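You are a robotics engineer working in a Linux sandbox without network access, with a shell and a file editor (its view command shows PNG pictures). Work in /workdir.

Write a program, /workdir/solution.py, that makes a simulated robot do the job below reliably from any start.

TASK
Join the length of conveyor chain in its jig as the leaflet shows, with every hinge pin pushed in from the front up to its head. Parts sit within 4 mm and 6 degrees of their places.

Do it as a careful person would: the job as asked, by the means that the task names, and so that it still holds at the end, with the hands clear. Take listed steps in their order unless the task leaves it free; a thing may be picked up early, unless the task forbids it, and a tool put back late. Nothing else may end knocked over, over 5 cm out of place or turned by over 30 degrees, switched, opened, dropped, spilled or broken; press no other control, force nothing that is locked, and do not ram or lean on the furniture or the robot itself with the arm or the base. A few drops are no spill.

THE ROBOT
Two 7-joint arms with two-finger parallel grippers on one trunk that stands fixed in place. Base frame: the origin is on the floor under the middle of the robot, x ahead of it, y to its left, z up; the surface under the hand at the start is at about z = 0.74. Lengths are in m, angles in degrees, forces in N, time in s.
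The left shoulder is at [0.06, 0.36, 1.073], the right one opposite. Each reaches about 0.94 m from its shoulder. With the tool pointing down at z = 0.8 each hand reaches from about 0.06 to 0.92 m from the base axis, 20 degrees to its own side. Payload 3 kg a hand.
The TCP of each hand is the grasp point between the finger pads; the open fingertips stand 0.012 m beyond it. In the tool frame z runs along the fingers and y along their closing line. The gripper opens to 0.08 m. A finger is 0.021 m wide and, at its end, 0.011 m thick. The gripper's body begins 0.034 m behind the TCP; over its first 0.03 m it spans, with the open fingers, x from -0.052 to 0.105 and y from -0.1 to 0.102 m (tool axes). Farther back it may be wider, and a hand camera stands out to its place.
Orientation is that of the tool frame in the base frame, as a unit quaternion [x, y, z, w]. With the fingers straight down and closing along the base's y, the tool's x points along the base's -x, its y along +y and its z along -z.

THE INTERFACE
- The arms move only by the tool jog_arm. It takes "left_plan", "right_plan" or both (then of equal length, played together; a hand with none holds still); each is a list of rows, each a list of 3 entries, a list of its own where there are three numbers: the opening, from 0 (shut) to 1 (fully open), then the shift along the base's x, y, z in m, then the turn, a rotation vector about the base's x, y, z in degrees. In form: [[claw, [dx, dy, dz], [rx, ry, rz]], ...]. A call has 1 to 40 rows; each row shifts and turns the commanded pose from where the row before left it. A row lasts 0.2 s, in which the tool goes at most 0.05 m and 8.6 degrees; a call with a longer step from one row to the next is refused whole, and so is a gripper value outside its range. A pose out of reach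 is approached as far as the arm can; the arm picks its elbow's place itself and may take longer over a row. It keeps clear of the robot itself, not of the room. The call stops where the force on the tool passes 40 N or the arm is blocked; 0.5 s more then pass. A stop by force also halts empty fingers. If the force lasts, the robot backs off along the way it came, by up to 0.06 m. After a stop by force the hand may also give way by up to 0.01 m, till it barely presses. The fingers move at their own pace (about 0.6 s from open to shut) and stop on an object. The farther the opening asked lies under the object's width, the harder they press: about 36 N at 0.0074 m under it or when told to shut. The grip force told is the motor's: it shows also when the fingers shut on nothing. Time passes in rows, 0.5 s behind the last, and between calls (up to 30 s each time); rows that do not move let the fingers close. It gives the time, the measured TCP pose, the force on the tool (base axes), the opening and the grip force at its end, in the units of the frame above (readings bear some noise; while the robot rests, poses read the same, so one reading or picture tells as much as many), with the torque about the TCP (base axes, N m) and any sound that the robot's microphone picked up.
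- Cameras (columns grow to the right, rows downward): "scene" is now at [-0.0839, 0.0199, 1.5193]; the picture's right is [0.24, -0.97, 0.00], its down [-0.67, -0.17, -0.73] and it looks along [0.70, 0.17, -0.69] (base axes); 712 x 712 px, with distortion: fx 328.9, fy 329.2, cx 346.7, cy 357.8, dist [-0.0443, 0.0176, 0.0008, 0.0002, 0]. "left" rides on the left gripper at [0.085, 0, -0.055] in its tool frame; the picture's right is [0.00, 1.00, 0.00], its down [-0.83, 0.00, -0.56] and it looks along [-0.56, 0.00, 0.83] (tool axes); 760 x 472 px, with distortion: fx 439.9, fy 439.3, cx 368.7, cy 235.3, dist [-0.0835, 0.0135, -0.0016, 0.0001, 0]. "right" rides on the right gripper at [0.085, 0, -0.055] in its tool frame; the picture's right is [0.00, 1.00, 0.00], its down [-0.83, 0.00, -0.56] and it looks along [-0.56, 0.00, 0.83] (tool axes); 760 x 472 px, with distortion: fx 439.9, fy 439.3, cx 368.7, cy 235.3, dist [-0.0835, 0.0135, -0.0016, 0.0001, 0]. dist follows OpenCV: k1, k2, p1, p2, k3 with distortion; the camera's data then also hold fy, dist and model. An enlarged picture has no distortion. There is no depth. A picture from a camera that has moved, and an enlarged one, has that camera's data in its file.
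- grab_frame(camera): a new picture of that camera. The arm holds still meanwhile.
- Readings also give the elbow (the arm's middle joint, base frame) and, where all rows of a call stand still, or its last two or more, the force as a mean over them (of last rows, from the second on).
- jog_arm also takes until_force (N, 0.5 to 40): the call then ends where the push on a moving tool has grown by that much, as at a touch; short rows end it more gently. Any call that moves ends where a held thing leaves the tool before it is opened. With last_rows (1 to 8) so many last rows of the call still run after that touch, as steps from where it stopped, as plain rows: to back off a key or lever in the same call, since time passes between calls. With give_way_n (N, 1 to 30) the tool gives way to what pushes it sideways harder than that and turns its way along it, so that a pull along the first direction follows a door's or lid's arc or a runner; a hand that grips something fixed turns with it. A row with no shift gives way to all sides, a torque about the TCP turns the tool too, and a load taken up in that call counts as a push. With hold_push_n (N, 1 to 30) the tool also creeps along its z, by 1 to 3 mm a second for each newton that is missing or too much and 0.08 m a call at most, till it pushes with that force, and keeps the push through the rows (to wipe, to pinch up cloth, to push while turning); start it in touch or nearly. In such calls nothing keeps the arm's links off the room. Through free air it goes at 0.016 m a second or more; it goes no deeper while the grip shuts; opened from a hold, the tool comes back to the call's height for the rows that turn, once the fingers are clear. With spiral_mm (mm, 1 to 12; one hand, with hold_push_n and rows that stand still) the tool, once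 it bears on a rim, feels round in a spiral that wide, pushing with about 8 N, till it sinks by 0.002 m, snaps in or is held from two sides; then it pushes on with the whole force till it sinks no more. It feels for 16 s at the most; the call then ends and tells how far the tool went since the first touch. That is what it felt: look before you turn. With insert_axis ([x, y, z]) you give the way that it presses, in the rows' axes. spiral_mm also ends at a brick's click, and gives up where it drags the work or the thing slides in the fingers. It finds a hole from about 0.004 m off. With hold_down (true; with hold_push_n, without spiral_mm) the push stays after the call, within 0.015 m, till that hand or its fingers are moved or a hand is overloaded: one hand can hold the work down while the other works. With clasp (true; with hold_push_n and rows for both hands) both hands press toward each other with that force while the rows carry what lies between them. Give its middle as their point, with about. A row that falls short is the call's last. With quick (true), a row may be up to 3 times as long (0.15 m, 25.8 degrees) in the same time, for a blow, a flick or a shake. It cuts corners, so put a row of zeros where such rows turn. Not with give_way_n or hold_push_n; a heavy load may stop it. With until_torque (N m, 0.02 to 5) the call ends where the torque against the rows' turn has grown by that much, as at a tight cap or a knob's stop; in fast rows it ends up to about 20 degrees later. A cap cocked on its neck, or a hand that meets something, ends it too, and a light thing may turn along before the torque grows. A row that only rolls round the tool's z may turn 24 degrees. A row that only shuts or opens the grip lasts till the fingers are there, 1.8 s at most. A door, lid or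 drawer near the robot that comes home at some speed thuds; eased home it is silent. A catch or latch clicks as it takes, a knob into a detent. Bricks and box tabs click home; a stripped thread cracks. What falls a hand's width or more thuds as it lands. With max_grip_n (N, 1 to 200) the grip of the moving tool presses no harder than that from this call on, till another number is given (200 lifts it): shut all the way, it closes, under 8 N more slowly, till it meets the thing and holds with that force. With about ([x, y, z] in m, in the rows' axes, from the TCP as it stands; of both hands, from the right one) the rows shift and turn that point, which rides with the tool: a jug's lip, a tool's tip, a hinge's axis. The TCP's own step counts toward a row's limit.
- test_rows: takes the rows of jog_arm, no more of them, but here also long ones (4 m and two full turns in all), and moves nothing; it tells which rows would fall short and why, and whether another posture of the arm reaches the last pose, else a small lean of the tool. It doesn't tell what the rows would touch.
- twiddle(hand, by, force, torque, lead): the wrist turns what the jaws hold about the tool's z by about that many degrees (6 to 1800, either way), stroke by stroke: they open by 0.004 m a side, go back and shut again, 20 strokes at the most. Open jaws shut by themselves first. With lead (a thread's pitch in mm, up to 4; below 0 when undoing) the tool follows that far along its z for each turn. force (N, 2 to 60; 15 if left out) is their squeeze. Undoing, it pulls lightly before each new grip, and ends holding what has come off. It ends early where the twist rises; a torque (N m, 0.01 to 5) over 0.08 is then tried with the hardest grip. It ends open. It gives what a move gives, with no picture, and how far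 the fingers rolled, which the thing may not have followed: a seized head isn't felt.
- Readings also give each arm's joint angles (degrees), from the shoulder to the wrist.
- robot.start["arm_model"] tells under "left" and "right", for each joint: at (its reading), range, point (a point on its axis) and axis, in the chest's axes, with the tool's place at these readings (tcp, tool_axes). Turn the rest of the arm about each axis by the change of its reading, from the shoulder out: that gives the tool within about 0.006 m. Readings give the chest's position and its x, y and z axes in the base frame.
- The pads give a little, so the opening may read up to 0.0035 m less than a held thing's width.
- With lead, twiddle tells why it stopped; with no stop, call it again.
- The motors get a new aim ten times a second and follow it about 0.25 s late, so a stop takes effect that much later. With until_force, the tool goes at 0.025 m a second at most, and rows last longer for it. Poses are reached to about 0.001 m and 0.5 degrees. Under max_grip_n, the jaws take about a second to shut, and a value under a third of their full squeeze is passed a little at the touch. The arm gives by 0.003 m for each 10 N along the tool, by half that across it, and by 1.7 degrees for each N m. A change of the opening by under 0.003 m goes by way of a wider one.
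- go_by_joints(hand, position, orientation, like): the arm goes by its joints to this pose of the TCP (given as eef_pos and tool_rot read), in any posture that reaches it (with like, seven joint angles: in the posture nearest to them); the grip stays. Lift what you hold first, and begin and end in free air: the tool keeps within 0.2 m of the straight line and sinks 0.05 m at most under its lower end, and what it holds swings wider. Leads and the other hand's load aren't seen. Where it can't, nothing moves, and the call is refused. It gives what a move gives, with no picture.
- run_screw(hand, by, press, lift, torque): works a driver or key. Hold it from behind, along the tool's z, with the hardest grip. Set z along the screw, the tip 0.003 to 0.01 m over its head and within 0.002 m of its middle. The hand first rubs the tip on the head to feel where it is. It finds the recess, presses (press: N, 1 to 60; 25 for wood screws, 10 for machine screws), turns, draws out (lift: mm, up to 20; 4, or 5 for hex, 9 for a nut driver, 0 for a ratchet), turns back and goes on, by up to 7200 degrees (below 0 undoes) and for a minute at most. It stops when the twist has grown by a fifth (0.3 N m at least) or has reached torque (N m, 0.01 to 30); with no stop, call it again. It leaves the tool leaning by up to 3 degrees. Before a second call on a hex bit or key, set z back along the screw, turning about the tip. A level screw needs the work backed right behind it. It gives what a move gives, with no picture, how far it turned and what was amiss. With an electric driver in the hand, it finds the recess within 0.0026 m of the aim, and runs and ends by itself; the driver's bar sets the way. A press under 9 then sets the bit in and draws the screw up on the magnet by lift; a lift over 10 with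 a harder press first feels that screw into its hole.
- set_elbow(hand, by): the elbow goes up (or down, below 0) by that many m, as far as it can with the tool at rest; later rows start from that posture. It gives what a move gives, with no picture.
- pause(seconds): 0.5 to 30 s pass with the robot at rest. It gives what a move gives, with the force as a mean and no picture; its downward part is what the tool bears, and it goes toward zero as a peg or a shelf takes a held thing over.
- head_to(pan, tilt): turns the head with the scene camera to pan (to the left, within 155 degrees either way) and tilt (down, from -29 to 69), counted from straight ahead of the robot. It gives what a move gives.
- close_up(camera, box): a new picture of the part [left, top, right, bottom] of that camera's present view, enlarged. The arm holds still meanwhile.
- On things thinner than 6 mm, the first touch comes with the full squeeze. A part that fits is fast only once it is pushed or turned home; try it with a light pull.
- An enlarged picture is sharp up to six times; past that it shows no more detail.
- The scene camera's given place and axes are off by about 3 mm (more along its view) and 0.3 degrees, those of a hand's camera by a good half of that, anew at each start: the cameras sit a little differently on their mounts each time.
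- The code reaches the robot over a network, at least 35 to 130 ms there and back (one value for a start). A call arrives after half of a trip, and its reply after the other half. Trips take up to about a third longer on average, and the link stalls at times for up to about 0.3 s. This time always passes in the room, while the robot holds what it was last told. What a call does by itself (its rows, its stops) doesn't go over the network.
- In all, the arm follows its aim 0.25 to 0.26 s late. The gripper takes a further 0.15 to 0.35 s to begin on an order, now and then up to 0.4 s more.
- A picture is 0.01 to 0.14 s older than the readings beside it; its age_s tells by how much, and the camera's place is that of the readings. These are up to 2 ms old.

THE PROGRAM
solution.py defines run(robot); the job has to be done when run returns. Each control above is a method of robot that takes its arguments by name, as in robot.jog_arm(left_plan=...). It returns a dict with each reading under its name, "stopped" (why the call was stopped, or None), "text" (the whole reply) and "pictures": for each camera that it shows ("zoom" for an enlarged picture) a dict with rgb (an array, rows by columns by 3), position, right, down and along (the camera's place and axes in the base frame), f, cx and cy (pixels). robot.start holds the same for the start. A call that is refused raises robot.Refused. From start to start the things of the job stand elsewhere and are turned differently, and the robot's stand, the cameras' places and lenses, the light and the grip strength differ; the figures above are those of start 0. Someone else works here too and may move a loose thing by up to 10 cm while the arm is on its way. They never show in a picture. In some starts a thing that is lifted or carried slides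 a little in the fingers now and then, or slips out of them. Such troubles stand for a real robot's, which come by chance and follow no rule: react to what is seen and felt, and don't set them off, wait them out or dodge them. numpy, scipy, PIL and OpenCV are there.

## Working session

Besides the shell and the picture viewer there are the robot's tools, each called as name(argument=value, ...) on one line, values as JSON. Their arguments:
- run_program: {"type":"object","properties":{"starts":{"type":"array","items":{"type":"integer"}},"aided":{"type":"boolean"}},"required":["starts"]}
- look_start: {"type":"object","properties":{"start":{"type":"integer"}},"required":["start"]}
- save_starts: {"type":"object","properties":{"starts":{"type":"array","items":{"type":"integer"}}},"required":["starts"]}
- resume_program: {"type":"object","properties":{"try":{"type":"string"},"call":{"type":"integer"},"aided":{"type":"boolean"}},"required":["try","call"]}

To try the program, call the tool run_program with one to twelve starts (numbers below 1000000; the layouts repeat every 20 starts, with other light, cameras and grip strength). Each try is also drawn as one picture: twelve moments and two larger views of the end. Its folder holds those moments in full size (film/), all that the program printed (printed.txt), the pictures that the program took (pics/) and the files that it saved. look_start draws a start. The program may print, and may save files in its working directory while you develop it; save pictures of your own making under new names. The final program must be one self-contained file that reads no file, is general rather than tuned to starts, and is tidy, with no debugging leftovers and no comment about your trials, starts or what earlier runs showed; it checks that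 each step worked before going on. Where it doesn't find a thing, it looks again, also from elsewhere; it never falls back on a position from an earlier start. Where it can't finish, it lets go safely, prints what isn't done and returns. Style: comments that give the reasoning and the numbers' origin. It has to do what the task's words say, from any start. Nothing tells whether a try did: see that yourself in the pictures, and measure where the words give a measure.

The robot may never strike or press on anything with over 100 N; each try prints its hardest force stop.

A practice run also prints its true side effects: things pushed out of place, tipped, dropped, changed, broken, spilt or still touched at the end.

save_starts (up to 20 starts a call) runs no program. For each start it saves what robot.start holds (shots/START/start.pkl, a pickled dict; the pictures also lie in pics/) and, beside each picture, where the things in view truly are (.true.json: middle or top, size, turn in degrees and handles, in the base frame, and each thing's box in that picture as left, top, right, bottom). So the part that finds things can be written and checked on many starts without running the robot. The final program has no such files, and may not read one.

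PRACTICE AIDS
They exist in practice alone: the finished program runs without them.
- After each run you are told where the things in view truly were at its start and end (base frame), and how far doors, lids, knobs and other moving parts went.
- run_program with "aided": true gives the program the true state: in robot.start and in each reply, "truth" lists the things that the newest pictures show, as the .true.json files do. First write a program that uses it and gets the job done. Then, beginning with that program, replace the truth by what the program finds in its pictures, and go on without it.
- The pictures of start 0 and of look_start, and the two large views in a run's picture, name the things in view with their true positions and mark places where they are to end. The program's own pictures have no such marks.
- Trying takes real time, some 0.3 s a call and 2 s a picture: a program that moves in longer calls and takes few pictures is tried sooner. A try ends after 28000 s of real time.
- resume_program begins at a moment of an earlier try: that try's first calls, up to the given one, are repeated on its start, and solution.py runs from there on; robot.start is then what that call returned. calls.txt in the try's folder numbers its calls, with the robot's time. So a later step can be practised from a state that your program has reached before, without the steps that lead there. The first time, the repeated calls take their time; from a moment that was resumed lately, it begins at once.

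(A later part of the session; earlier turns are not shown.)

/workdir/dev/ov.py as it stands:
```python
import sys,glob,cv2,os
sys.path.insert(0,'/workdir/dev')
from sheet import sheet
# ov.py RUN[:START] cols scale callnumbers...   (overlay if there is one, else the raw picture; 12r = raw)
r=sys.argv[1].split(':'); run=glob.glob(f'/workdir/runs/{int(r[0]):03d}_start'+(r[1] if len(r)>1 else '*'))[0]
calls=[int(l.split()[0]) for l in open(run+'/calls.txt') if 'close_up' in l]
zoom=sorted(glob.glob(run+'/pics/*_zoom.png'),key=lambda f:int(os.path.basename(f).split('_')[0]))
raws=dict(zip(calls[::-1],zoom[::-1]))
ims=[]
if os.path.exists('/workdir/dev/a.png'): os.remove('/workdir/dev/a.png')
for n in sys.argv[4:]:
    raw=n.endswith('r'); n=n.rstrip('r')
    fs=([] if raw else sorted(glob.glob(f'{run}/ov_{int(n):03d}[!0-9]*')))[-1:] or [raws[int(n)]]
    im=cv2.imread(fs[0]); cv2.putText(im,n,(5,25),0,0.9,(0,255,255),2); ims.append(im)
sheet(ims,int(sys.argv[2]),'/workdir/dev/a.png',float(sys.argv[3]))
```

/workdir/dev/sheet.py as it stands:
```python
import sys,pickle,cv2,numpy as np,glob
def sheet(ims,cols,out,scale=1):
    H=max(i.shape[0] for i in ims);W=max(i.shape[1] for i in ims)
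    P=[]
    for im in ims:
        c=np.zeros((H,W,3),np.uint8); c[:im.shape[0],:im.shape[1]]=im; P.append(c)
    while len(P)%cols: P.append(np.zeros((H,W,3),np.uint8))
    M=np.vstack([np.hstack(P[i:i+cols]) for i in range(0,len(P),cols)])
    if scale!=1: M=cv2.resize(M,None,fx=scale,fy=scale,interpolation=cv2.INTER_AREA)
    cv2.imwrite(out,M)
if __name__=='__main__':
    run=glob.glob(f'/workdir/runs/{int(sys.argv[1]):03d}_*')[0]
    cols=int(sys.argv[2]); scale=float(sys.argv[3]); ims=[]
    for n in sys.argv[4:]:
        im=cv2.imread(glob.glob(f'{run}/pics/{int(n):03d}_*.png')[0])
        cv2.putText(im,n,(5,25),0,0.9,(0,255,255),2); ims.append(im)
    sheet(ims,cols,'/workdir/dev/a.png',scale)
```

```bash
cd /workdir && sed -n 1,85p runs/012_start1/log.txt | cut -c1-215
```

```text
[0] RECOVER
[0] SURVEY
[1]    t3 l SWING -> [ 272.   722.6 1072.6] j[-59, -22, 0, 142, 0, 61, 0] like [-60, 10, 0, 115, 0, 60, 0] 
[2]    t5 r SWING -> [ 327.3 -683.7 1072.8] j[-50, -22, 0, 142, 0, 61, 0] like [-50, 10, 0, 115, 0, 60, 0] 
[7]    t13 l SWING -> [ 502.8   50.1 1073.1] j[60, 13, -18, 102, -21, 90, -44] like [35, 10, 0, 115, 0, 60, -55] 
[8]    t15 l rows 6 d[ 127.5  -88.6 -128.3] uf None -> [629.7 -36.5 945.5] F[-0.2 -0.5 -0.5] w79.9 j[53, 52, -18, 60, -12, 92, -50]  
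[9]  calibrate fit black match 1.00 off [-1.39 -0.52  0.42 -0.03 -0.    0.03]
[9]  calibrate fit yellow match 1.00 off [-2.9   7.6   0.35  0.    0.    0.18]
[9]  calibrated left cam [ 0.51 -0.92 -1.13  0.   -0.01 -0.04] jig [664.1  172.77 768.24] [-2.9   7.6   0.34  0.    0.    0.18]
[10]    t18 l rows 5 d[-127.6   89.2  128.1] uf None -> [ 503.6   50.  1071.3] F[ 0.5 -0.1  0.3] w79.9 j[61, 14, -19, 102, -20, 89, -44]  
[11]    t22 l SWING -> [ 272.7  721.6 1072.8] j[-60, -22, 0, 142, 0, 61, 0] like [-60, 10, 0, 115, 0, 60, 0] 
[12]  noted [('b', 649, 279, 760, 83, 0.76), ('b', 570, 335, 760, 2, 0.72), ('w', 646, 474, 747, -160, 0.71), ('w', 541, 51, 747, 38, 0.64), ('w', 523, 212, 747, -101, 0.61), ('w', 767, 375, 747, 137, 0.55), ('w', 7
[13]  noted [('w', 541, 51, 747, 38, 0.63), ('w', 515, -63, 747, -61, 0.6), ('w', 742, 48, 747, 126, 0.54), ('r', 749, -213, 761, -90, 0.86), ('r', 749, -154, 761, -90, 0.86), ('r', 749, -331, 761, -90, 0.84), ('r',
[13] ADD_LINK 0
[13]  plan [541.  51. 747.] left cost 0 open 68 risk 0.0 reach 223 None
[14]    t28 l SWING -> [ 514.9   68.2 1072.6] j[21, -1, 11, 120, 0, 62, 71] like [33, 10, 0, 115, 0, 60, 71] 
[15]    t30 l rows 7 d[  25.9  -16.8 -237.3] uf None -> [541.2  52.1 834.5] F[-0.2 -0.5 -0.5] w67.9 j[23, 26, 9, 122, -7, 32, 76]  
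[16]  noted [('w', 522, 210, 747, -101, 0.69), ('w', 540, 47, 748, 39, 0.56)]
[16]  plan [540.  47. 748.] left cost 0 open 68 risk 0.0 reach 222 None
[17]    t31 l rows 1 d[-0.9 -4.6  0. ] uf None -> [540.2  47.7 834.6] F[-0.9 -0.1 -0.2] w67.9 j[24, 26, 9, 122, -8, 32, 77]  
[18]    t34 l rows 13 d[  0.    0.  -62.9] uf 4 -> [539.8  46.9 773.1] F[-0.2  0.4  0.1] w67.9 j[26, 34, 7, 121, -9, 26, 78]  
[19]    t36 l rows 5 d[  0.   0. -12.] uf 6 -> [539.2  47.6 761.5] F[ 0.6 -0.4  0.2] w67.9 j[26, 35, 6, 120, -9, 24, 78]  
[20]    t37 l rows 1 d[ 0.4 -0.5 -0.7] uf 6 -> [540.   46.5 760.3] F[-1.3 -0.8 -0.4] w67.9 j[26, 36, 6, 120, -9, 24, 78]  
[21]    t38 l rows 1 d[0. 0. 0.] uf None -> [540.1  46.4 760.4] F[0.  0.3 1. ] w55.0 j[26, 36, 6, 120, -9, 24, 78]  
[21] LAY_LINK 0
[22]    t44 l rows 23 d[93.4 79.1 50.5] uf None -> [633.5 127.6 812.7] F[-0.4 -0.7  0.1] w55.0 j[-6, 38, 28, 110, -28, 38, -50]  
[23]  see_held fit white match 0.83 off [-0.15  0.1   0.23 -0.04 -0.21 -0.08]
[23]  held [-0.24  0.09  0.16  0.19 -0.   -0.01]
[23]  see_jig fit yellow match 0.46 off [-0.02  0.74  0.44  0.    0.   -0.04]
[24]    t46 l rows 7 d[ -0.1  -0.2 -20.4] uf 6 -> [633.6 126.7 790.7] F[-0.2 -1.2 -0.5] w55.0 j[-4, 41, 27, 109, -29, 37, -50]  
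[25]    t47 l rows 1 d[-0.3 -0.7 -0.2] uf 6 -> [633.6 126.7 790.7] F[ 0.2 -0.3 -0.4] w55.0 j[-4, 41, 27, 109, -29, 37, -50]  
[26]    t47 l rows 1 d[-0.3 -0.7 -0.2] uf 6 -> [632.7 125.8 790.8] F[ 0.  0. -1.] w55.0 j[-4, 41, 27, 109, -29, 37, -49]  
[27]    t49 l rows 10 d[ 5. -0.  0.] uf 2 -> [635.1 124.9 790.4] F[-0.3  0.  -0.3] w55.0 j[-4, 41, 27, 109, -29, 37, -49] STOP stopped in row 6 (left hand): the force on the tool changed by as much as was asked; the
[28]    t50 l rows 1 d[ 0.4 -0.   0. ] uf 7 -> [635.1 124.8 790.4] F[-0.2 -0.8 -0.5] w55.0 j[-4, 41, 27, 109, -29, 37, -49]  
[29]    t53 l rows 14 d[ 0.4 19.9  0. ] uf 7 -> [634.5 142.  790.8] F[-0.1 -5.8 -1. ] w55.0 j[-6, 40, 27, 110, -29, 36, -51]  
[30]    t54 l rows 3 d[-2.  -1.5  0. ] uf 7 -> [633.  141.8 790.6] F[ 2.  -2.3 -0.2] w55.0 j[-6, 40, 26, 111, -29, 36, -50]  
[31]    t56 l rows 8 d[0. 4. 0.] uf 3 -> [633.  141.8 790.5] F[-0.4 -1.1 -0.5] w55.0 j[-6, 40, 26, 111, -29, 36, -50] STOP stopped in row 3 (left hand): the force on the tool changed by as much as was asked; the c 
[32]    t58 l rows 11 d[2.3 1.2 0. ] uf 15 -> [635.  141.7 790.6] F[-1.  -3.3 -0.6] w55.0 j[-6, 40, 27, 110, -29, 36, -51]  
[33]    t60 l rows 3 d[0.3 3.  0. ] uf 7 -> [635.3 141.9 790.7] F[-0.4 -8.6 -1.6] w55.0 j[-6, 40, 27, 110, -29, 36, -51]  
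[34]    t61 l rows 4 d[ -2.  -16.1   0. ] uf None -> [633.6 130.2 790.4] F[-0.3  0.   0.1] w55.0 j[-4, 41, 26, 110, -29, 36, -50]  
[34] LAY_LINK 0
[35]    t63 l rows 6 d[-1.2 -6.5 20.2] uf None -> [632.3 123.3 810.2] F[ 0.   0.6 -0.9] w55.0 j[-5, 39, 28, 110, -28, 38, -50]  
[36]  see_held fit white match 0.84 off [ 0.   -0.01  0.   -0.02 -0.09 -0.01]
[36]  held [-0.24  0.08  0.16  0.17 -0.1  -0.02]
[36]  see_jig fit yellow match 0.50 off [-0.    0.65  0.65  0.    0.   -0.05]
[37]    t65 l rows 7 d[  0.6  -0.  -19.6] uf 6 -> [633.4 124.8 791. ] F[ 1.  -0.2  0.1] w55.0 j[-4, 41, 26, 109, -29, 37, -50]  
[38]    t67 l rows 11 d[ 5. -0.  0.] uf 2 -> [635.6 124.2 790.9] F[-0.6  0.5 -0.7] w55.0 j[-4, 41, 26, 109, -29, 37, -50] STOP stopped in row 7 (left hand): the force on the tool changed by as much as was asked; the
[39]    t68 l rows 1 d[ 0.4 -0.   0. ] uf 7 -> [635.6 124.2 790.9] F[-0.8  0.2 -0.3] w55.0 j[-4, 41, 26, 109, -29, 37, -50]  
[40]    t71 l rows 14 d[ 0.4 20.5  0. ] uf 7 -> [635.4 141.9 790.6] F[-0.2 -5.4 -1.3] w55.0 j[-6, 40, 26, 110, -29, 36, -51]  
[41]    t72 l rows 3 d[-2.  -1.5  0. ] uf 7 -> [633.9 142.  791.1] F[ 1.7 -2.5 -1.5] w55.0 j[-5, 40, 26, 111, -29, 36, -51]  
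[42]    t74 l rows 9 d[0. 4. 0.] uf 3 -> [634.1 141.9 791.1] F[-0.6 -1.2  0.4] w55.0 j[-5, 40, 26, 111, -29, 36, -51] STOP stopped in row 5 (left hand): the force on the tool changed by as much as was asked; the c 
[43]    t76 l rows 11 d[2.3 1.2 0. ] uf 15 -> [635.5 142.  791. ] F[-0.9 -4.  -0.9] w55.0 j[-5, 40, 26, 110, -28, 36, -51]  
[44]    t78 l rows 2 d[0.3 2.7 0. ] uf 7 -> [635.6 142.  791. ] F[-0.9 -8.9 -1.2] w55.0 j[-6, 40, 26, 110, -28, 36, -51]  
[45]    t79 l rows 4 d[ -2.1 -16.2   0. ] uf None -> [634.6 130.2 791.9] F[-0.8 -0.3 -0.6] w55.0 j[-4, 41, 26, 109, -29, 37, -50]  
[45] LAY_LINK 0
[46]    t81 l rows 6 d[-1.2 -6.7 20.2] uf None -> [632.5 124.8 812. ] F[-0.1 -0.9 -0.2] w55.0 j[-4, 38, 27, 110, -27, 38, -50]  
[47]  see_held fit white match 0.83 off [ 0.03  0.   -0.01 -0.01 -0.03 -0.03]
[47]  held [-0.21  0.09  0.16  0.16 -0.13 -0.05]
[47]  see_jig fit yellow match 0.49 off [ 0.   -0.23  0.19  0.    0.    0.06]
[48]    t83 l rows 7 d[ -0.    0.  -20.2] uf 6 -> [633.1 122.7 791.2] F[-0.2 -0.1  0. ] w55.0 j[-3, 41, 26, 109, -28, 37, -50]  
[49]    t84 l rows 1 d[ 0.4  1.8 -0.1] uf 6 -> [632.8 124.9 791. ] F[ 0.2 -0.1 -0.5] w55.0 j[-3, 41, 26, 109, -28, 37, -50]  
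[50]    t84 l rows 1 d[0.6 0.4 0. ] uf 6 -> [633.7 124.8 790.6] F[-0.3 -1.4 -1. ] w55.0 j[-3, 41, 26, 109, -28, 37, -50]  
[51]    t86 l rows 11 d[ 5. -0.  0.] uf 2 -> [635.5 125.  790.6] F[-1.  0.  0.] w55.0 j[-3, 41, 26, 109, -28, 37, -50] STOP stopped in row 6 (left hand): the force on the tool changed by as much as was asked; the c 
[52]    t87 l rows 1 d[ 0.4 -0.   0. ] uf 7 -> [635.5 125.  790.6] F[-0.5 -0.3 -0.3] w55.0 j[-3, 41, 26, 109, -28, 37, -50]  
[53]    t90 l rows 14 d[ 0.4 19.7  0. ] uf 7 -> [635.5 141.6 790.7] F[-2.2 -6.3 -0.4] w55.0 j[-5, 40, 26, 110, -28, 36, -51]  
[54]    t92 l rows 3 d[-2.  -1.5  0. ] uf 7 -> [634.8 141.9 790.8] F[ 1.1 -4.9 -1. ] w55.0 j[-5, 40, 26, 111, -28, 36, -51]  
[55]    t94 l rows 9 d[0. 4. 0.] uf 3 -> [634.9 141.7 790.7] F[-0.7 -0.1 -0.1] w55.0 j[-5, 40, 26, 110, -28, 36, -51] STOP stopped in row 8 (left hand): the force on the tool changed by as much as was asked; the c 
[56]    t97 l rows 11 d[2.3 1.2 0. ] uf 15 -> [635.6 141.8 790.8] F[-2.7 -3.7  0.2] w55.0 j[-5, 40, 26, 110, -28, 36, -51]  
[57]    t98 l rows 2 d[0.3 2.9 0. ] uf 7 -> [635.6 141.9 790.9] F[-2.4 -7.4  0.5] w55.0 j[-5, 40, 26, 110, -28, 36, -52]  
[58]    t99 l rows 4 d[ -2.1 -16.1   0. ] uf None -> [634.5 130.1 791.6] F[0.6 0.8 0.4] w55.0 j[-4, 40, 26, 109, -28, 37, -50]  
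[58] TROUBLE in add_link the link does not go into its place
[58] RECOVER
[58] PUT_DOWN
[59]    t104 l rows 22 d[-95.7 -33.5  -7.4] uf None -> [539.9  95.7 784.5] F[-0.4 -0.1  0.2] w55.0 j[21, 30, 7, 126, -8, 24, 64]  
[60]    t106 l rows 7 d[  0.   0. -19.] uf 2 -> [539.4  96.6 764.2] F[-0.1 -0.8 -0.4] w55.0 j[22, 32, 6, 126, -8, 22, 65]  
[61]    t108 l rows 18 d[  0.   0. -12.] uf 2 -> [539.1  96.7 760.4] F[0.2 0.5 0.2] w55.0 j[22, 33, 6, 126, -9, 22, 65] STOP stopped in row 8 (left hand): the force on the tool changed by as much as was asked; the c
[62]    t109 l rows 1 d[0. 0. 0.] uf None -> [539.1  96.7 760.4] F[ 0.2 -0.4 -0.2] w68.1 j[22, 33, 6, 126, -9, 22, 65]  
[62] SURVEY
[63]    t112 l rows 9 d[ -5.3   2.9 312.5] uf None -> [ 533.9   99.  1071.8] F[-0.2  0.  -0.2] w68.1 j[18, -1, 10, 120, 0, 61, 58]  
[64]    t115 l SWING -> [ 272.7  722.6 1073.4] j[-59, -22, 0, 142, 0, 60, 0] like [-60, 10, 0, 115, 0, 60, 0] 
[65]  noted [('b', 649, 279, 760, 83, 0.75), ('b', 570, 335, 760, 2, 0.72), ('w', 645, 474, 747, -160, 0.7), ('w', 540, 101, 747, 30, 0.7), ('w', 523, 212, 747, -101, 0.61), ('w', 767, 375, 747, 137, 0.55), ('w', 74
[66]  noted [('w', 515, -63, 747, -61, 0.6), ('w', 742, 48, 747, 126, 0.54), ('r', 749, -213, 761, -90, 0.86), ('r', 749, -154, 761, -90, 0.86), ('r', 749, -331, 761, -90, 0.85), ('r', 749, -184, 761, -90, 0.84), ('
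[66] ADD_LINK 0
[66]  plan [515. -63. 747.] left cost 0 open 68 risk 0.0 reach 174 None
[67]    t120 l SWING -> [ 455.5   -7.6 1072.8] j[25, -1, 18, 120, 0, 62, -19] like [43, 10, 0, 115, 0, 60, -18] 
```

```bash
cd /workdir && python3 dev/ov.py 12 2 1.0 9 23; grep -n "calibrat" runs/012_start1/log.txt | cut -c1-200; grep -n "see_jig" runs/012_start1/log.txt | cut -c1-120 | head -50
```

```text
7:[9]  calibrate fit black match 1.00 off [-1.39 -0.52  0.42 -0.03 -0.    0.03]
8:[9]  calibrate fit yellow match 1.00 off [-2.9   7.6   0.35  0.    0.    0.18]
9:[9]  calibrated left cam [ 0.51 -0.92 -1.13  0.   -0.01 -0.04] jig [664.1  172.77 768.24] [-2.9   7.6   0.34  0.    0.    0.18]
237:[183]  calibrate fit black match 1.00 off [-1.64  0.95 -0.77  0.05 -0.   -0.04]
238:[183]  calibrate fit yellow match 1.00 off [ 0.   -0.46  1.2  -0.   -0.    0.24]
239:[183]  calibrated right cam [-0.93 -1.79 -0.28  0.    0.02  0.06] jig [663.64 172.77 769.45] [ 0.   -0.46  1.21  0.    0.    0.24]
29:[23]  see_jig fit yellow match 0.46 off [-0.02  0.74  0.44  0.    0.   -0.04]
45:[36]  see_jig fit yellow match 0.50 off [-0.    0.65  0.65  0.    0.   -0.05]
59:[47]  see_jig fit yellow match 0.49 off [ 0.   -0.23  0.19  0.    0.    0.06]
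97:[75]  see_jig fit yellow match 0.49 off [-0.03 -0.29  0.09  0.    0.    0.03]
112:[87]  see_jig fit yellow match 0.47 off [ 0.04 -0.33  0.29  0.    0.   -0.08]
118:[90]  see_jig fit yellow match 0.49 off [ 0.01 -0.57  0.21  0.    0.   -0.07]
156:[118]  see_jig fit yellow match 0.48 off [-0.04 -0.6  -0.    0.   -0.    0.11]
172:[129]  see_jig fit yellow match 0.49 off [ 0.02 -0.41  0.22  0.    0.   -0.  ]
198:[149]  see_jig fit yellow match 0.81 off [-0.01  0.21  0.17  0.   -0.   -0.04]
213:[161]  see_jig fit yellow match 0.80 off [-0.   -0.33  0.17  0.   -0.   -0.03]
254:[194]  see_jig fit yellow match 0.68 off [ 0.01  0.57  1.38  0.   -0.   -0.06]
273:[209]  see_jig fit yellow match 0.65 off [-0.05 -0.59  0.17  0.   -0.    0.2 ]
278:[211]  see_jig fit yellow match 0.69 off [ 0.05 -0.04 -0.01  0.    0.   -0.05]
327:[244]  see_jig fit yellow match 0.49 off [ 0.01 -0.5   0.17  0.    0.    0.07]
341:[255]  see_jig fit yellow match 0.47 off [-0.02 -0.52  0.24  0.    0.    0.05]
355:[266]  see_jig fit yellow match 0.52 off [ 0.04 -0.6   0.39  0.   -0.    0.08]
392:[293]  see_jig fit yellow match 0.53 off [-0.   -0.2   0.64 -0.    0.    0.05]
406:[304]  see_jig fit yellow match 0.58 off [-0.   -0.19  0.1  -0.    0.    0.03]
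420:[315]  see_jig fit yellow match 0.54 off [ 0.06 -0.04  0.16 -0.    0.   -0.03]
458:[343]  see_jig fit yellow match 0.54 off [-0.02 -0.01 -0.06 -0.    0.   -0.01]
472:[354]  see_jig fit yellow match 0.51 off [-0.04  0.21  0.22 -0.    0.   -0.02]
490:[367]  see_jig fit yellow match 0.55 off [ 0.01  0.15 -0.01 -0.    0.   -0.04]
517:[388]  see_jig fit yellow match 0.81 off [ 0.21 -0.07 -0.16 -0.    0.    0.02]
531:[401]  see_jig fit yellow match 0.67 off [ 0.02 -0.67  0.27  0.   -0.    0.08]
536:[403]  see_jig fit yellow match 0.56 off [ 0.05 -0.3   0.29  0.   -0.    0.08]
539:[405]  see_jig fit yellow match 0.68 off [ 0.04  0.15 -0.13  0.    0.   -0.14]
549:[412]  see_jig fit yellow match 0.60 off [-0.05 -0.    0.01  0.   -0.    0.07]
554:[414]  see_jig fit yellow match 0.58 off [-0.13  0.03  0.32  0.   -0.    0.05]
557:[416]  see_jig fit yellow match 0.70 off [ 0.01 -0.01 -0.07  0.    0.    0.05]
600:[445]  see_jig fit yellow match 0.59 off [-0.15 -0.28  0.    0.    0.   -0.06]
623:[460]  see_jig fit yellow match 0.64 off [-0.05 -0.05 -0.16  0.    0.    0.04]
644:[473]  see_jig fit yellow match 0.86 off [ 0.03  0.9  -0.15 -0.    0.   -0.1 ]
662:[490]  see_jig fit yellow match 0.57 off [ 0.01 -0.43  0.23  0.   -0.    0.07]
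667:[492]  see_jig fit yellow match 0.59 off [-0.26 -0.25 -0.18 -0.    0.   -0.11]
716:[527]  see_jig fit yellow match 0.82 off [ 0.    0.   -0.18 -0.    0.   -0.08]
731:[539]  see_jig fit yellow match 0.83 off [ 0.01 -0.1  -0.17 -0.    0.   -0.  ]
747:[552]  see_jig fit yellow match 0.82 off [ 0.   -0.12 -0.18 -0.    0.   -0.01]
```

View /workdir/dev/a.png

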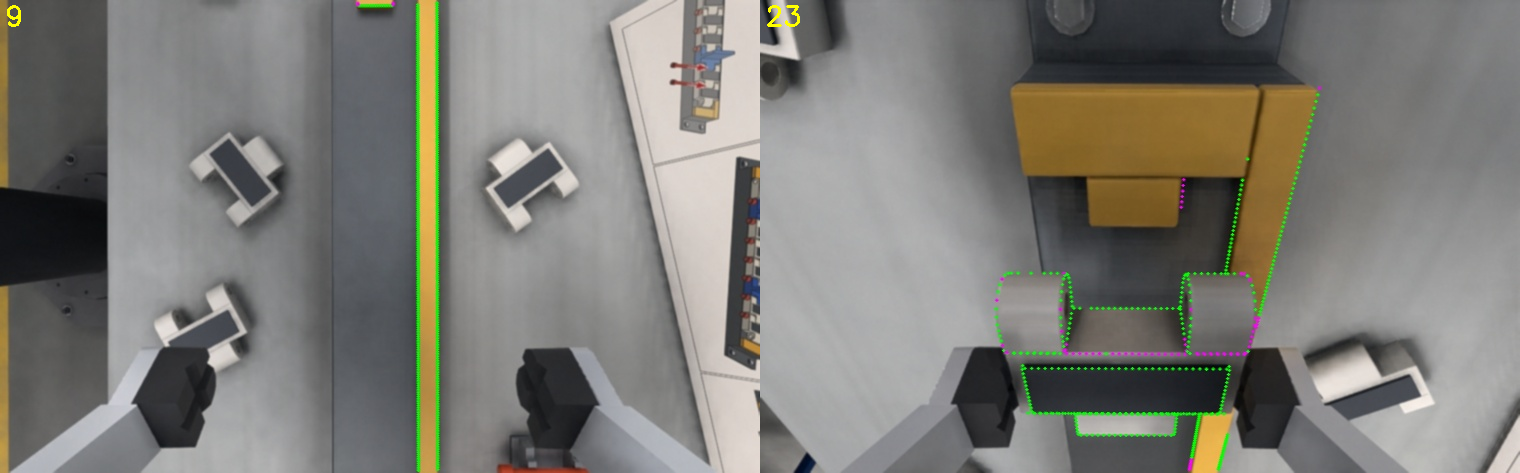

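```bash
cd /workdir && grep -n -B9 -A3 "left the tool" runs/012_start1/log.txt | grep -v "noted\|fit " | cut -c1-200 | head -70; grep -n "see_link\|see_head\| head" runs/012_start1/log.txt | cut -c1-130 | head -30
```

```text
610-[451]    t784 l rows 7 d[  46.    -7.1 -237.1] uf None -> [639.1 278.1 834.3] F[ 0.1 -0.1  0. ] w67.6 j[-2, 28, 10, 119, -8, 34, -77]  
612-[452]  plan [639. 273. 762.] left cost 0 open 68 risk 0.0 reach 209 None
613-[453]    t786 l rows 1 d[-1.1 -3.3  0. ] uf None -> [638.3 274.4 833.9] F[ 0.4 -0.2 -0.2] w67.6 j[-2, 28, 10, 120, -8, 34, -76]  
614-[454]    t789 l rows 13 d[  0.    0.  -62.3] uf 4 -> [639.4 273.2 773.4] F[-0.3  0.3 -0.4] w67.6 j[0, 36, 8, 118, -10, 28, -75]  
615-[455]    t791 l rows 5 d[  0.   0. -12.] uf 6 -> [639.3 272.8 762.3] F[ 0.6 -0.3  0.3] w67.6 j[0, 37, 8, 117, -11, 27, -75]  
616-[456]    t792 l rows 1 d[ 0.1  0.  -0.8] uf 6 -> [639.2 272.6 761.4] F[0.8 0.4 0.4] w67.6 j[0, 37, 8, 117, -11, 27, -75]  
617-[457]    t794 l rows 1 d[0. 0. 0.] uf None -> [639.7 272.7 761.3] F[-0.3  0.4 -0.3] w55.5 j[0, 37, 8, 117, -11, 27, -75]  
618-[457] LAY_LINK 1
619:[458]    t796 l rows 12 d[  -7.5 -187.3   53.1] uf None -> [632.7  90.8 844.4] F[-0.7 -0.9  0.1] w0.0 j[13, 33, 13, 108, -11, 40, -58] STOP stopped in row 12 (left hand): the held thing left the t
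620:[458] TROUBLE in lay_link the left arm stopped: stopped in row 12 (left hand): the held thing left the tool; the commanded pose is now the measured one
621-[458] RECOVER
622-[459]    t800 l rows 16 d[15.  54.   5.7] uf None -> [647.1 145.6 851. ] F[-0.2  0.3 -0.7] w0.0 j[18, 50, -1, 73, 10, 90, 14]  
--
772-[571]    t1000 l SWING -> [ 492.7   37.5 1072.8] j[22, -1, 14, 120, 0, 61, -54] like [37, 10, 0, 115, 0, 60, -54] 
773-[572]    t1002 l rows 7 d[  45.9  -34.1 -237.6] uf None -> [539.1   2.  835.5] F[-0.5  0.2 -1.4] w67.6 j[25, 29, 12, 116, -10, 35, -47]  
775-[573]  plan [538.  -0. 749.] left cost 0 open 68 risk 0.0 reach 197 None
776-[574]    t1003 l rows 1 d[-0.3 -3.6  0. ] uf None -> [539.   -1.8 836.4] F[ 1.  -0.1  0.3] w67.6 j[25, 29, 12, 116, -10, 36, -47]  
777-[575]    t1006 l rows 13 d[  0.    0.  -62.5] uf 4 -> [539.3   0.2 773.5] F[ 0.2  0.3 -0.8] w67.6 j[26, 37, 10, 114, -12, 30, -45]  
778-[576]    t1008 l rows 5 d[  0.   0. -12.] uf 6 -> [538.9  -0.2 761.4] F[-0.1  0.3 -0.5] w67.6 j[27, 39, 10, 114, -13, 28, -45]  
779-[577]    t1009 l rows 1 d[0. 0. 0.] uf None -> [538.9  -0.2 761.4] F[-1.2  0.   0.2] w54.8 j[27, 39, 10, 114, -13, 28, -45]  
780-[577] LAY_LINK 0
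781:[578]    t1011 l rows 11 d[ 93.7 126.3  53.4] uf None -> [546.4   7.3 846.1] F[ 1.7  1.2 -0.1] w0.0 j[23, 28, 13, 116, -10, 37, -48] STOP stopped in row 6 (left hand): the held thing left the tool
782:[578] TROUBLE in lay_link the left arm stopped: stopped in row 6 (left hand): the held thing left the tool; the commanded pose is now the measured one
783-[578] RECOVER
784-[578] SURVEY
785-[579]    t1013 l rows 6 d[-49.2  35.7 226.8] uf None -> [ 494.9   41.9 1070.1] F[-0.3 -0.5 -0.1] w0.0 j[19, -1, 17, 120, 0, 61, -55]  
--
791-[583]    t1021 l SWING -> [ 490.9   34.7 1073.3] j[22, -1, 15, 120, 0, 62, -47] like [37, 10, 0, 115, 0, 60, -47] 
792-[584]    t1023 l rows 7 d[  46.4  -34.5 -238.1] uf None -> [538.4   1.  833.8] F[ 0.3 -0.1  0.9] w68.1 j[24, 30, 12, 116, -11, 35, -40]  
794-[585]  plan [537.  -4. 749.] left cost 0 open 68 risk 0.0 reach 196 None
795-[586]    t1024 l rows 1 d[-0.8 -3.8  0. ] uf None -> [537.8  -3.4 834.3] F[ 0.3  0.1 -0.8] w68.1 j[24, 30, 13, 116, -11, 35, -40]  
796-[587]    t1027 l rows 13 d[  0.    0.  -62.2] uf 4 -> [536.6  -2.7 772.8] F[-0.2  0.3  0.3] w68.1 j[26, 37, 11, 115, -13, 29, -38]  
797-[588]    t1029 l rows 5 d[  0.   0. -12.] uf 6 -> [536.1  -3.2 760.5] F[ 0.2  1.1 -0.4] w68.1 j[26, 39, 10, 114, -13, 28, -38]  
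798-[589]    t1031 l rows 1 d[0. 0. 0.] uf None -> [536.1  -3.1 760.3] F[ 0.2  0.7 -0.5] w54.8 j[26, 39, 10, 114, -13, 28, -38]  
799-[589] LAY_LINK 0
800:[590]    t1032 l rows 11 d[ 95.5 130.1  51.6] uf None -> [561.2  31.5 843.7] F[0.6 1.7 0.4] w0.0 j[20, 28, 13, 116, -11, 36, -45] STOP stopped in row 7 (left hand): the held thing left the tool; t
801:[590] TROUBLE in lay_link the left arm stopped: stopped in row 7 (left hand): the held thing left the tool; the commanded pose is now the measured one
802-[591]    t1034 l rows 6 d[-49.6  32.5 229.2] uf None -> [ 511.4   62.8 1073.5] F[-0.4  0.3 -0.4] w0.0 j[16, -1, 17, 120, 1, 62, -53]  
803-[592]    t1037 l SWING -> [ 272.2  722.3 1073.2] j[-60, -22, 0, 142, 0, 61, 0] like [-60, 10, 0, 115, 0, 60, 0] 
182:[139]  see_link best_fit white match 0.61 off [ 2.39 -1.21  0.85  0.06 -0.08 -0.13]
230:[178]  see_link best_fit blue match 0.80 off [ 3.37 -0.66  0.57  0.01  0.02  0.11]
255:[194]  see_link best_fit white match 0.67 off [ 3.39 -0.2  -0.07  0.06  0.08 -0.06]
256:[194]  see_link best_fit blue match 0.66 off [ 3.31 -0.25 -0.55  0.05 -0.13 -0.11]
274:[209]  see_link best_fit blue match 0.69 off [ 4.01  0.09 -0.06  0.11 -0.21 -0.38]
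275:[209] TROUBLE in see_head link 2 is not in its place
279:[211]  see_link best_fit white match 0.84 off [ 4.38 -0.48 -0.27 -0.06 -0.09  0.61]
501:[378]  see_link best_fit white match 0.81 off [ 2.27 -0.37 -0.3   0.05 -0.45  0.08]
528:[399]  see_link best_fit blue match 0.79 off [ 3.03 -0.11 -0.31  0.01 -0.06  0.17]
532:[401]  see_link best_fit blue match 0.66 off [ 3.83  0.01 -0.2   0.06 -0.49 -0.25]
533:[401] TROUBLE in see_head link 2 is not in its place
537:[403]  see_link best_fit white match 0.87 off [ 3.23 -0.28 -0.21  0.07  0.   -0.16]
540:[405]  see_link best_fit blue match 0.60 off [ 3.24 -0.03  0.07  0.09  0.1  -0.26]
550:[412]  see_link best_fit blue match 0.66 off [ 3.52  0.07 -0.18  0.12 -0.36 -0.34]
551:[412] TROUBLE in see_head link 2 is not in its place
555:[414]  see_link best_fit white match 0.84 off [ 3.3  -0.24 -0.36 -0.02 -0.01 -0.22]
558:[416]  see_link best_fit blue match 0.61 off [ 3.73  0.08 -0.28  0.03 -0.35 -0.35]
601:[445]  see_link best_fit white match 0.84 off [ 3.46 -0.37 -0.24  0.12 -0.06 -0.33]
624:[460]  see_link best_fit white match 0.81 off [ 3.3  -0.26 -0.19  0.05  0.02 -0.31]
659:[488]  see_link best_fit blue match 0.78 off [ 3.03  0.25 -0.4  -0.01 -0.09  0.19]
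663:[490]  see_link best_fit blue match 0.65 off [ 3.81  0.07 -0.09  0.26 -0.36 -0.31]
664:[490] TROUBLE in see_head link 2 is not in its place
668:[492]  see_link best_fit white match 0.84 off [ 4.19 -0.26 -0.4  -0.03 -0.08 -0.12]
```

```bash
cd /workdir && grep -n "^\[\(452\|573\|585\|561\|549\|580\|581\|582\)\]  noted" runs/012_start1/log.txt | cut -c1-250; grep -n "  held" runs/012_start1/log.txt | cut -c1-100; python3 dev/ov.py 12 3 0.7 452 460 573 585 16 581
```

```text
611:[452]  noted [('b', 639, 273, 762, -91, 0.7), ('w', 522, 210, 749, -102, 0.7)]
774:[573]  noted [('w', 538, 0, 749, -91, 0.64), ('w', 537, -100, 749, 29, 0.59)]
787:[581]  noted [('w', 537, 0, 747, -84, 0.72), ('w', 758, 186, 746, 59, 0.62), ('b', 738, 152, 760, -119, 0.62), ('w', 523, 212, 747, -101, 0.61), ('w', 742, 48, 746, -54, 0.55), ('w', 767, 375, 747, -42, 0.54)]
788:[582]  noted [('w', 537, 0, 747, -84, 0.72), ('b', 738, -47, 760, -90, 0.69), ('w', 537, -97, 747, 29, 0.65), ('w', 742, 48, 747, 126, 0.54), ('r', 749, -213, 761, -90, 0.86), ('r', 749, -331, 761, -90, 0.85), ('r', 749, -184, 761, -90, 0.85), ('
793:[585]  noted [('w', 536, -101, 749, 29, 0.64), ('w', 537, -4, 749, -84, 0.61)]
28:[23]  held [-0.24  0.09  0.16  0.19 -0.   -0.01]
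44:[36]  held [-0.24  0.08  0.16  0.17 -0.1  -0.02]
58:[47]  held [-0.21  0.09  0.16  0.16 -0.13 -0.05]
96:[75]  held [ 0.64  0.08 -0.18  0.18 -0.08 -0.03]
111:[87]  held [ 0.67  0.09 -0.21  0.16 -0.18 -0.09]
117:[90]  held [ 0.64  0.08 -0.18  0.14 -0.14 -0.1 ]
155:[118]  held [ 0.14  0.05  0.62 -0.08 -0.35  0.08]
171:[129]  held [-0.17  0.05 -5.51  0.12  1.43 -0.12]
197:[149]  held [-0.16  0.1   0.33  0.17  0.25  0.02]
212:[161]  held [-0.2   0.11  0.35  0.21  0.24  0.02]
253:[194]  held [ 0.06  0.52  0.69  0.61 -0.11 -0.1 ]
326:[244]  held [ 0.62  0.05  0.83 -0.04  0.08  0.2 ]
340:[255]  held [ 0.66  0.05  0.81 -0.01 -0.1   0.18]
354:[266]  held [ 0.76  0.05  0.75 -0.   -0.14  0.16]
391:[293]  held [-0.13  0.07  0.28  0.01 -0.22 -0.05]
405:[304]  held [ 0.08  0.06  0.15  0.01 -0.36 -0.02]
419:[315]  held [-0.02  0.07  0.22  0.02 -0.33 -0.04]
457:[343]  held [ 0.42  0.07 -2.75  0.06  1.44 -0.08]
471:[354]  held [ 0.52  0.06 -2.82  0.05  1.2  -0.11]
489:[367]  held [-0.56  0.06 -6.32  0.15  5.45 -0.18]
516:[388]  held [ 0.26  0.08  0.13  0.07  0.08 -0.04]
643:[473]  held [ 0.33 -0.03 -0.02 -0.28  0.44 -0.13]
715:[527]  held [-0.51  0.07  0.13  0.13  0.04  0.14]
730:[539]  held [-0.51  0.08  0.14  0.13 -0.02  0.14]
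746:[552]  held [-0.54  0.08  0.13  0.13  0.08  0.12]
```

View /workdir/dev/a.png

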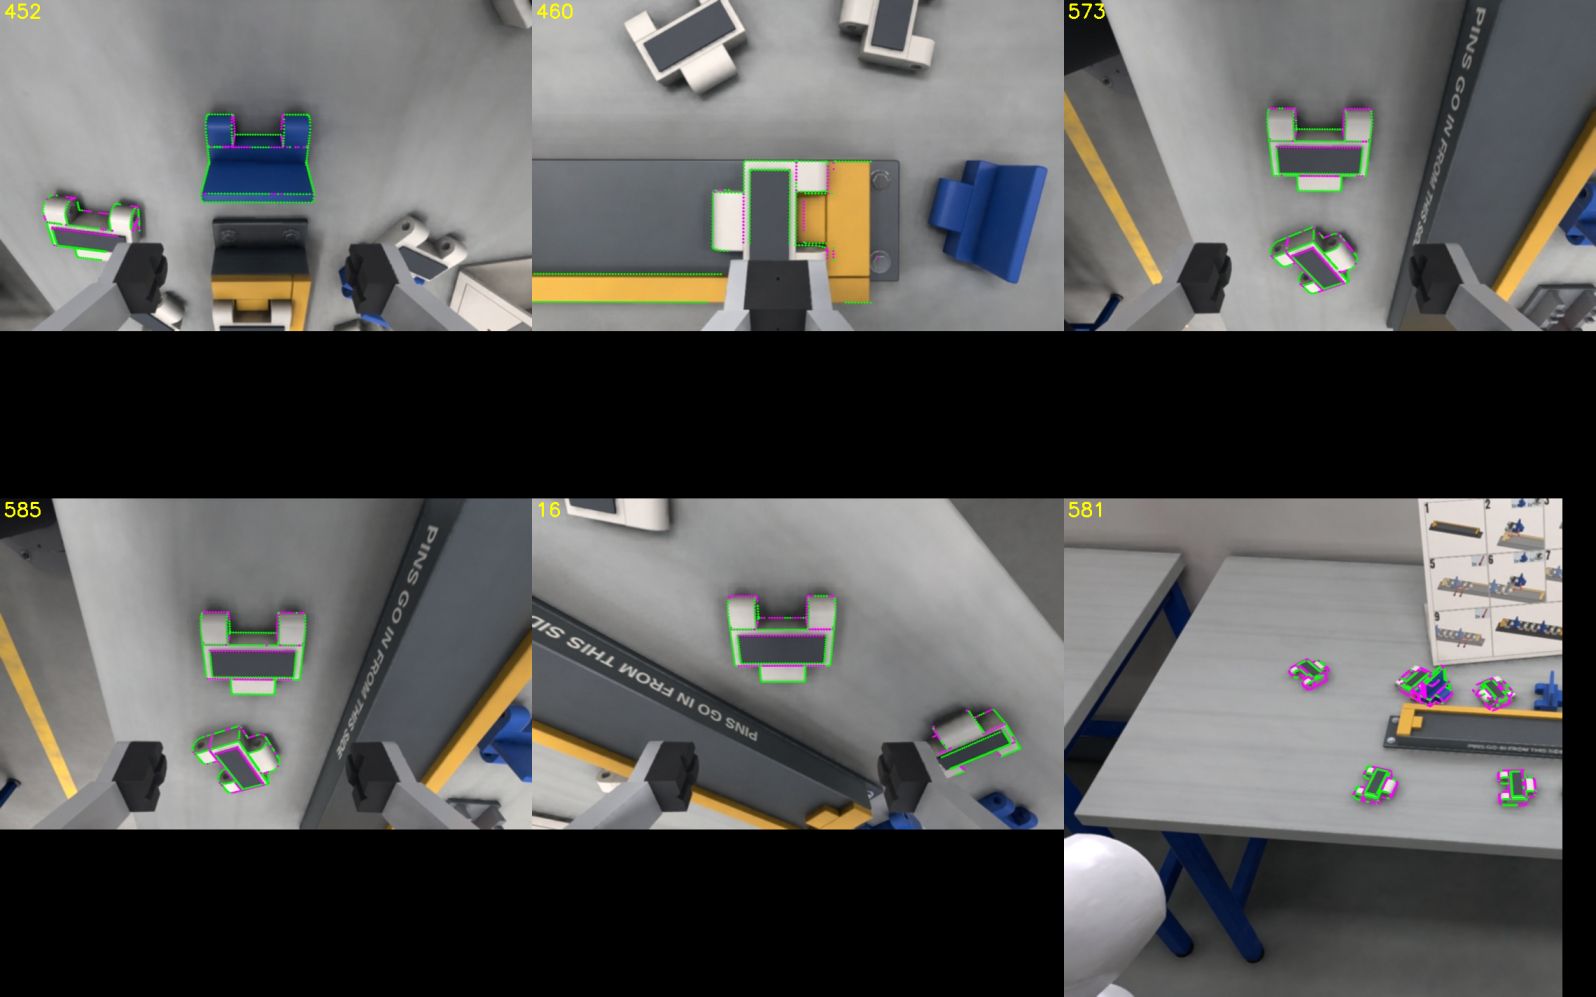

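```bash
cd /workdir && awk -F'[][]' '($2>=112 && $2<=131) || ($2>=338 && $2<=368)' runs/012_start1/log.txt | grep -v "noted\|fit " | sed 's/ j\[.*\] / /' | cut -c1-125; grep "  held" runs/010_start1/log.txt | cut -c1-70 | tr '\n' ' ' | cut -c1-2500
```

```text
[112]    t197 l rows 1 d[-1.1 -4.4  0. ] uf None -> [512.5 -28.  835. ] F[-1.4  0.7 -0.3] w67.9  
[113]    t200 l rows 13 d[  0.    0.  -62.8] uf 4 -> [513.7 -27.3 773.2] F[ 0.2  0.8 -0.4] w67.9  
[114]    t201 l rows 5 d[  0.   0. -12.] uf 6 -> [513.9 -27.1 759.9] F[-0.1  0.1 -0.6] w67.9  
[115]    t202 l rows 1 d[-0.5  0.1  0.3] uf 6 -> [512.8 -26.8 759.9] F[ 0.1 -0.2  0.2] w67.9  
[116]    t204 l rows 1 d[0. 0. 0.] uf None -> [513.  -26.8 760. ] F[0.7 0.4 0.7] w55.0  
[116] LAY_LINK 0
[117]    t207 l rows 12 d[120.7 152.9  50.5] uf None -> [632.7 126.  813.2] F[ 0.7 -0.6 -0.7] w55.0  
[118]  held [ 0.14  0.05  0.62 -0.08 -0.35  0.08]
[119]    t210 l rows 7 d[ -0.   -0.1 -20.4] uf 6 -> [633.3 126.5 790.9] F[ 0.2  0.2 -0.3] w55.0  
[120]    t212 l rows 11 d[ 5. -0.  0.] uf 2 -> [635.4 126.8 790.5] F[-0.4 -1.  -0.8] w55.0 STOP stopped in row 10 (left hand)
[121]    t213 l rows 1 d[ 0.4 -0.   0. ] uf 7 -> [635.3 126.9 791.5] F[-0.8 -0.7 -0.2] w55.0  
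[122]    t216 l rows 12 d[ 0.4 18.   0. ] uf 7 -> [635.5 142.2 791.2] F[-1.2 -6.6 -1.2] w55.0  
[123]    t217 l rows 3 d[-2.  -1.5  0. ] uf 7 -> [634.7 142.1 791.5] F[ 0.4 -3.  -1.3] w55.0  
[124]    t219 l rows 9 d[0. 4. 0.] uf 3 -> [634.9 142.2 791.9] F[ 0.8 -1.  -0.1] w55.0 STOP stopped in row 5 (left hand): the
[125]    t222 l rows 11 d[2.3 1.2 0. ] uf 15 -> [635.4 142.3 791.4] F[-1.5 -2.7 -1.1] w55.0  
[126]    t223 l rows 2 d[0.3 2.7 0. ] uf 7 -> [635.4 142.4 791.4] F[-2.7 -5.7  0.7] w55.0  
[127]    t224 l rows 4 d[ -2.1 -16.4   0. ] uf None -> [634.  130.1 790.5] F[ 0.6 -0.5 -0.4] w55.0  
[127] LAY_LINK 0
[128]    t226 l rows 6 d[-1.  -4.  20.2] uf None -> [633.1 126.  811.3] F[-0.5  1.2 -0.2] w55.0  
[129]  held [-0.17  0.05 -5.51  0.12  1.43 -0.12]
[130]    t229 l rows 5 d[  0.1   0.5 -14.1] uf 6 -> [633.  126.3 797.2] F[ 0.4 -0.2  0.2] w55.0  
[131]    t231 l rows 11 d[ 5. -0.  0.] uf 2 -> [635.6 126.2 797.4] F[-0.2 -0.3 -1.1] w55.0 STOP stopped in row 7 (left hand):
[338]    t597 l rows 13 d[  0.    0.  -62.5] uf 4 -> [640.4 422.  773.8] F[ 0.3 -0.5  0.3] w68.0  
[339]    t598 l rows 5 d[  0.   0. -12.] uf 6 -> [639.9 422.3 761.5] F[0.9 0.5 0.2] w68.0  
[340]    t599 l rows 1 d[-0.1 -0.7 -0.5] uf 6 -> [639.9 421.3 761.5] F[0.4 0.1 1.1] w68.0  
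[341]    t601 l rows 1 d[0. 0. 0.] uf None -> [640.2 421.4 760.8] F[ 0.1 -0.3 -0.1] w54.7  
[341] LAY_LINK 0
[342]    t604 l rows 15 d[  -7.1 -294.8   52.3] uf None -> [633.3 126.5 812.8] F[-0.3  0.7 -0.1] w54.7  
[343]  held [ 0.42  0.07 -2.75  0.06  1.44 -0.08]
[344]    t606 l rows 6 d[ -0.1   0.5 -17.6] uf 6 -> [633.1 126.5 796.5] F[ 0.  -0.1  0. ] w54.7  
[345]    t609 l rows 11 d[ 5. -0.  0.] uf 2 -> [635.2 126.4 796. ] F[-0.6  0.3 -0.9] w54.7 STOP stopped in row 8 (left hand):
[346]    t609 l rows 1 d[ 0.4 -0.   0. ] uf 7 -> [635.4 126.3 795.9] F[-3.   0.6  0.2] w54.7  
[347]    t613 l rows 13 d[ 0.4 19.4  0. ] uf 7 -> [635.5 143.2 795.7] F[-1.5 -7.  -1.3] w54.7  
[348]    t614 l rows 3 d[-2.  -1.5  0. ] uf 7 -> [634.6 143.1 796. ] F[ 0.4 -2.6 -0.1] w54.7  
[349]    t615 l rows 9 d[0. 4. 0.] uf 3 -> [634.7 143.  796.3] F[ 0.1 -1.   0.7] w54.7 STOP stopped in row 4 (left hand): the
[350]    t618 l rows 11 d[2.3 1.2 0. ] uf 15 -> [635.5 143.  796. ] F[-2.5 -1.   0.4] w54.7  
[351]    t619 l rows 2 d[0.3 2.8 0. ] uf 7 -> [635.4 143.2 796.1] F[-1.3 -7.4 -0.6] w54.7  
[352]    t620 l rows 4 d[ -2.  -16.3   0. ] uf None -> [634.8 130.2 796.1] F[0.3 0.  0. ] w54.7  
[352] LAY_LINK 0
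[353]    t622 l rows 6 d[-1.9 -5.5 20.2] uf None -> [632.8 124.  816.3] F[-0.1 -0.9 -0.8] w54.7  
[354]  held [ 0.52  0.06 -2.82  0.05  1.2  -0.11]
[355]    t624 l rows 7 d[  0.2   0.  -19.9] uf 6 -> [632.7 124.5 797. ] F[-0.1  0.7 -0.6] w54.7  
[356]    t625 l rows 1 d[ 0.1  1.4 -0.7] uf 6 -> [632.4 125.6 795.5] F[-1.1  0.  -0.7] w54.7  
[357]    t626 l rows 1 d[0.3 0.7 0.2] uf 6 -> [632.7 126.6 795.2] F[-0.6 -0.4 -0.4] w54.7  
[358]    t628 l rows 10 d[ 5. -0.  0.] uf 2 -> [635.5 127.9 795.9] F[ 0.2 -0.4  0.1] w54.7 STOP stopped in row 8 (left hand):
[359]    t629 l rows 1 d[ 0.4 -0.   0. ] uf 7 -> [635.5 127.9 795.8] F[-0.2 -0.9  0.2] w54.7  
[360]    t632 l rows 13 d[ 0.4 18.   0. ] uf 7 -> [635.4 143.2 796. ] F[-1.8 -5.  -2.6] w54.7  
[361]    t633 l rows 3 d[-2.  -1.5  0. ] uf 7 -> [634.4 143.  796.5] F[-0.5 -0.6  0.1] w54.7  
[362]    t635 l rows 9 d[0. 4. 0.] uf 3 -> [633.1 143.  796. ] F[ 0.6 -1.4  0.4] w54.7 STOP stopped in row 4 (left hand): the
[363]    t637 l rows 11 d[2.3 1.2 0. ] uf 15 -> [635.5 143.1 795.8] F[-3.2 -3.2 -0.6] w54.7  
[364]    t638 l rows 2 d[0.3 2.9 0. ] uf 7 -> [635.4 143.3 795.9] F[-0.2 -8.2  0. ] w54.7  
[365]    t640 l rows 4 d[ -2.1 -16.2   0. ] uf None -> [634.  131.  796.1] F[-0.5  0.  -0.7] w54.7  
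[365] LAY_LINK 0
[366]    t642 l rows 6 d[-2.  -4.4 20.2] uf None -> [633.  127.5 815.7] F[-0.1 -0.4 -0.8] w54.7  
[367]  held [-0.56  0.06 -6.32  0.15  5.45 -0.18]
[368]    t644 l rows 6 d[  0.2   1.  -16.8] uf 6 -> [632.9 128.2 799.7] F[ 0.5 -0.4 -0.3] w54.7  
[24]  held [ 0.53 -1.32  0.28 -0.11 -0.56 -0.18] [43]  held [-0.66 -1.33 -0.53  0.13  0.15  0.06] [72]  held [-0.76  0.17 -0.68 -0.36  0.12  1.05] [79]  held [-0.64  0.17 -0.81  0.25  0.12  0.81] [85]  held [-0.24 -0.06 -0.77  0.89  0.13  0.49] [91]  held [-0.19 -0.11 -0.6   1.35  0.13  0.22] [112]  held [-0.25 -0.16 -0.39  0.08  0.11 -0.52] [119]  held [-0.5  -0.26 -0.84  0.66  0.11 -0.6 ] [126]  held [-0.19 -0.07 -0.83  1.5   0.11 -1.  ] [132]  held [-0.32 -0.47 -0.6   2.29  0.11 -1.19] [154]  held [-0.27 -0.26  0.17 -0.22  0.8  -0.28] [171]  held [-1.1   0.02 -0.95 -0.21  0.52 -0.32] [189]  held [-0.39  0.13 -0.16 -0.41  0.   -0.47] [207]  held [-0.05 -0.58 -0.62  0.3  -0.11 -0.54] [214]  held [-0.51 -0.94 -1.14  0.2  -0.11 -0.5 ] [221]  held [-0.61 -0.89 -1.42 -0.73 -0.11 -0.35] [231]  held [-0.46 -1.42 -1.8   1.24 -0.12 -0.5 ] [255]  held [-0.1   0.18 -0.73  0.3  -0.   -0.74] [263]  held [ 0.04 -0.32 -0.74 -0.05  0.   -0.95] [270]  held [-0.56 -1.09 -1.11  2.76 -0.02 -0.84] [278]  held [-0.57 -1.45 -1.21  5.85 -0.04 -0.82] [299]  held [-0.16 -0.31 -0.57  0.92  0.24 -1.14] [307]  held [-0.33 -0.32 -1.32  0.28  0.25 -1.06] [314]  held [-0.31 -1.21 -0.97  0.61  0.24 -0.96] [321]  held [-0.41 -1.32 -1.15  1.9   0.23 -0.76] [342]  held [-0.28  0.11 -1.33 -0.48 -0.11 -0.33] [373]  held [-0.96 -1.34 -0.33 -0.02 -0.6   0.18] [392]  held [ 0.17 -1.27 -0.86  0.32  0.17 -0.24] [412]  held [-0.3   0.47  0.17 -0.26  0.23 -0.03] [422]  held [-0.37  0.07 -0.44  1.15  0.23 -0.07] [431]  held [-0.33 -0.06 -0.33  1.72  0.23 -0.18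] [437]  held [-0.24 -0.27 -0.45  3.19  0.23 -0.24] [458]  held [-0.4   0.35 -1.35 -2.24 -0.    0.1 ] [478]  held [-0.62  0.35 -0.15 -0.3   0.23  0.48] [485]  held [-0.05  1.   -2.43 10.9   0.24 -0.19] [495]  held [-0.16 -0.52  1.44 13.69  0.27 -0.5 ] [502]  held [-0.45 -0.57  2.55 25.43  0.14  0.36] [519]  held [-0.64 -0.48 -0.04 -0.39  0.34  0.2 ] [526]  held [-0.46 -0.81 -0.08  5.58  0.36 -0.12] [534]  held [-0.29  0.05 -1.   15.92  0.4  -0.27] [541]  held [-0.16 -0.04  1.   22.58  0.46 -0.3 ] [558]  held [ 0.12 -0.64 -1.31 -0.01  0.46 -0.25] [565]  held [-0.16 -1.62 -1.63  2.99  0.45 -0.09] [573]  held [-0.54 -0.46 -3.65 13.11  0.45  0.05] [592]  held [-0.34  0.33 -0.17 -0.45  0.34  0.46] [599]  held [-0.37  1.22 -2.71 11.38  0.33  0.11] [608]  held [-0.61 -4.31  1.07 35.48  0.27  0.29] 
```

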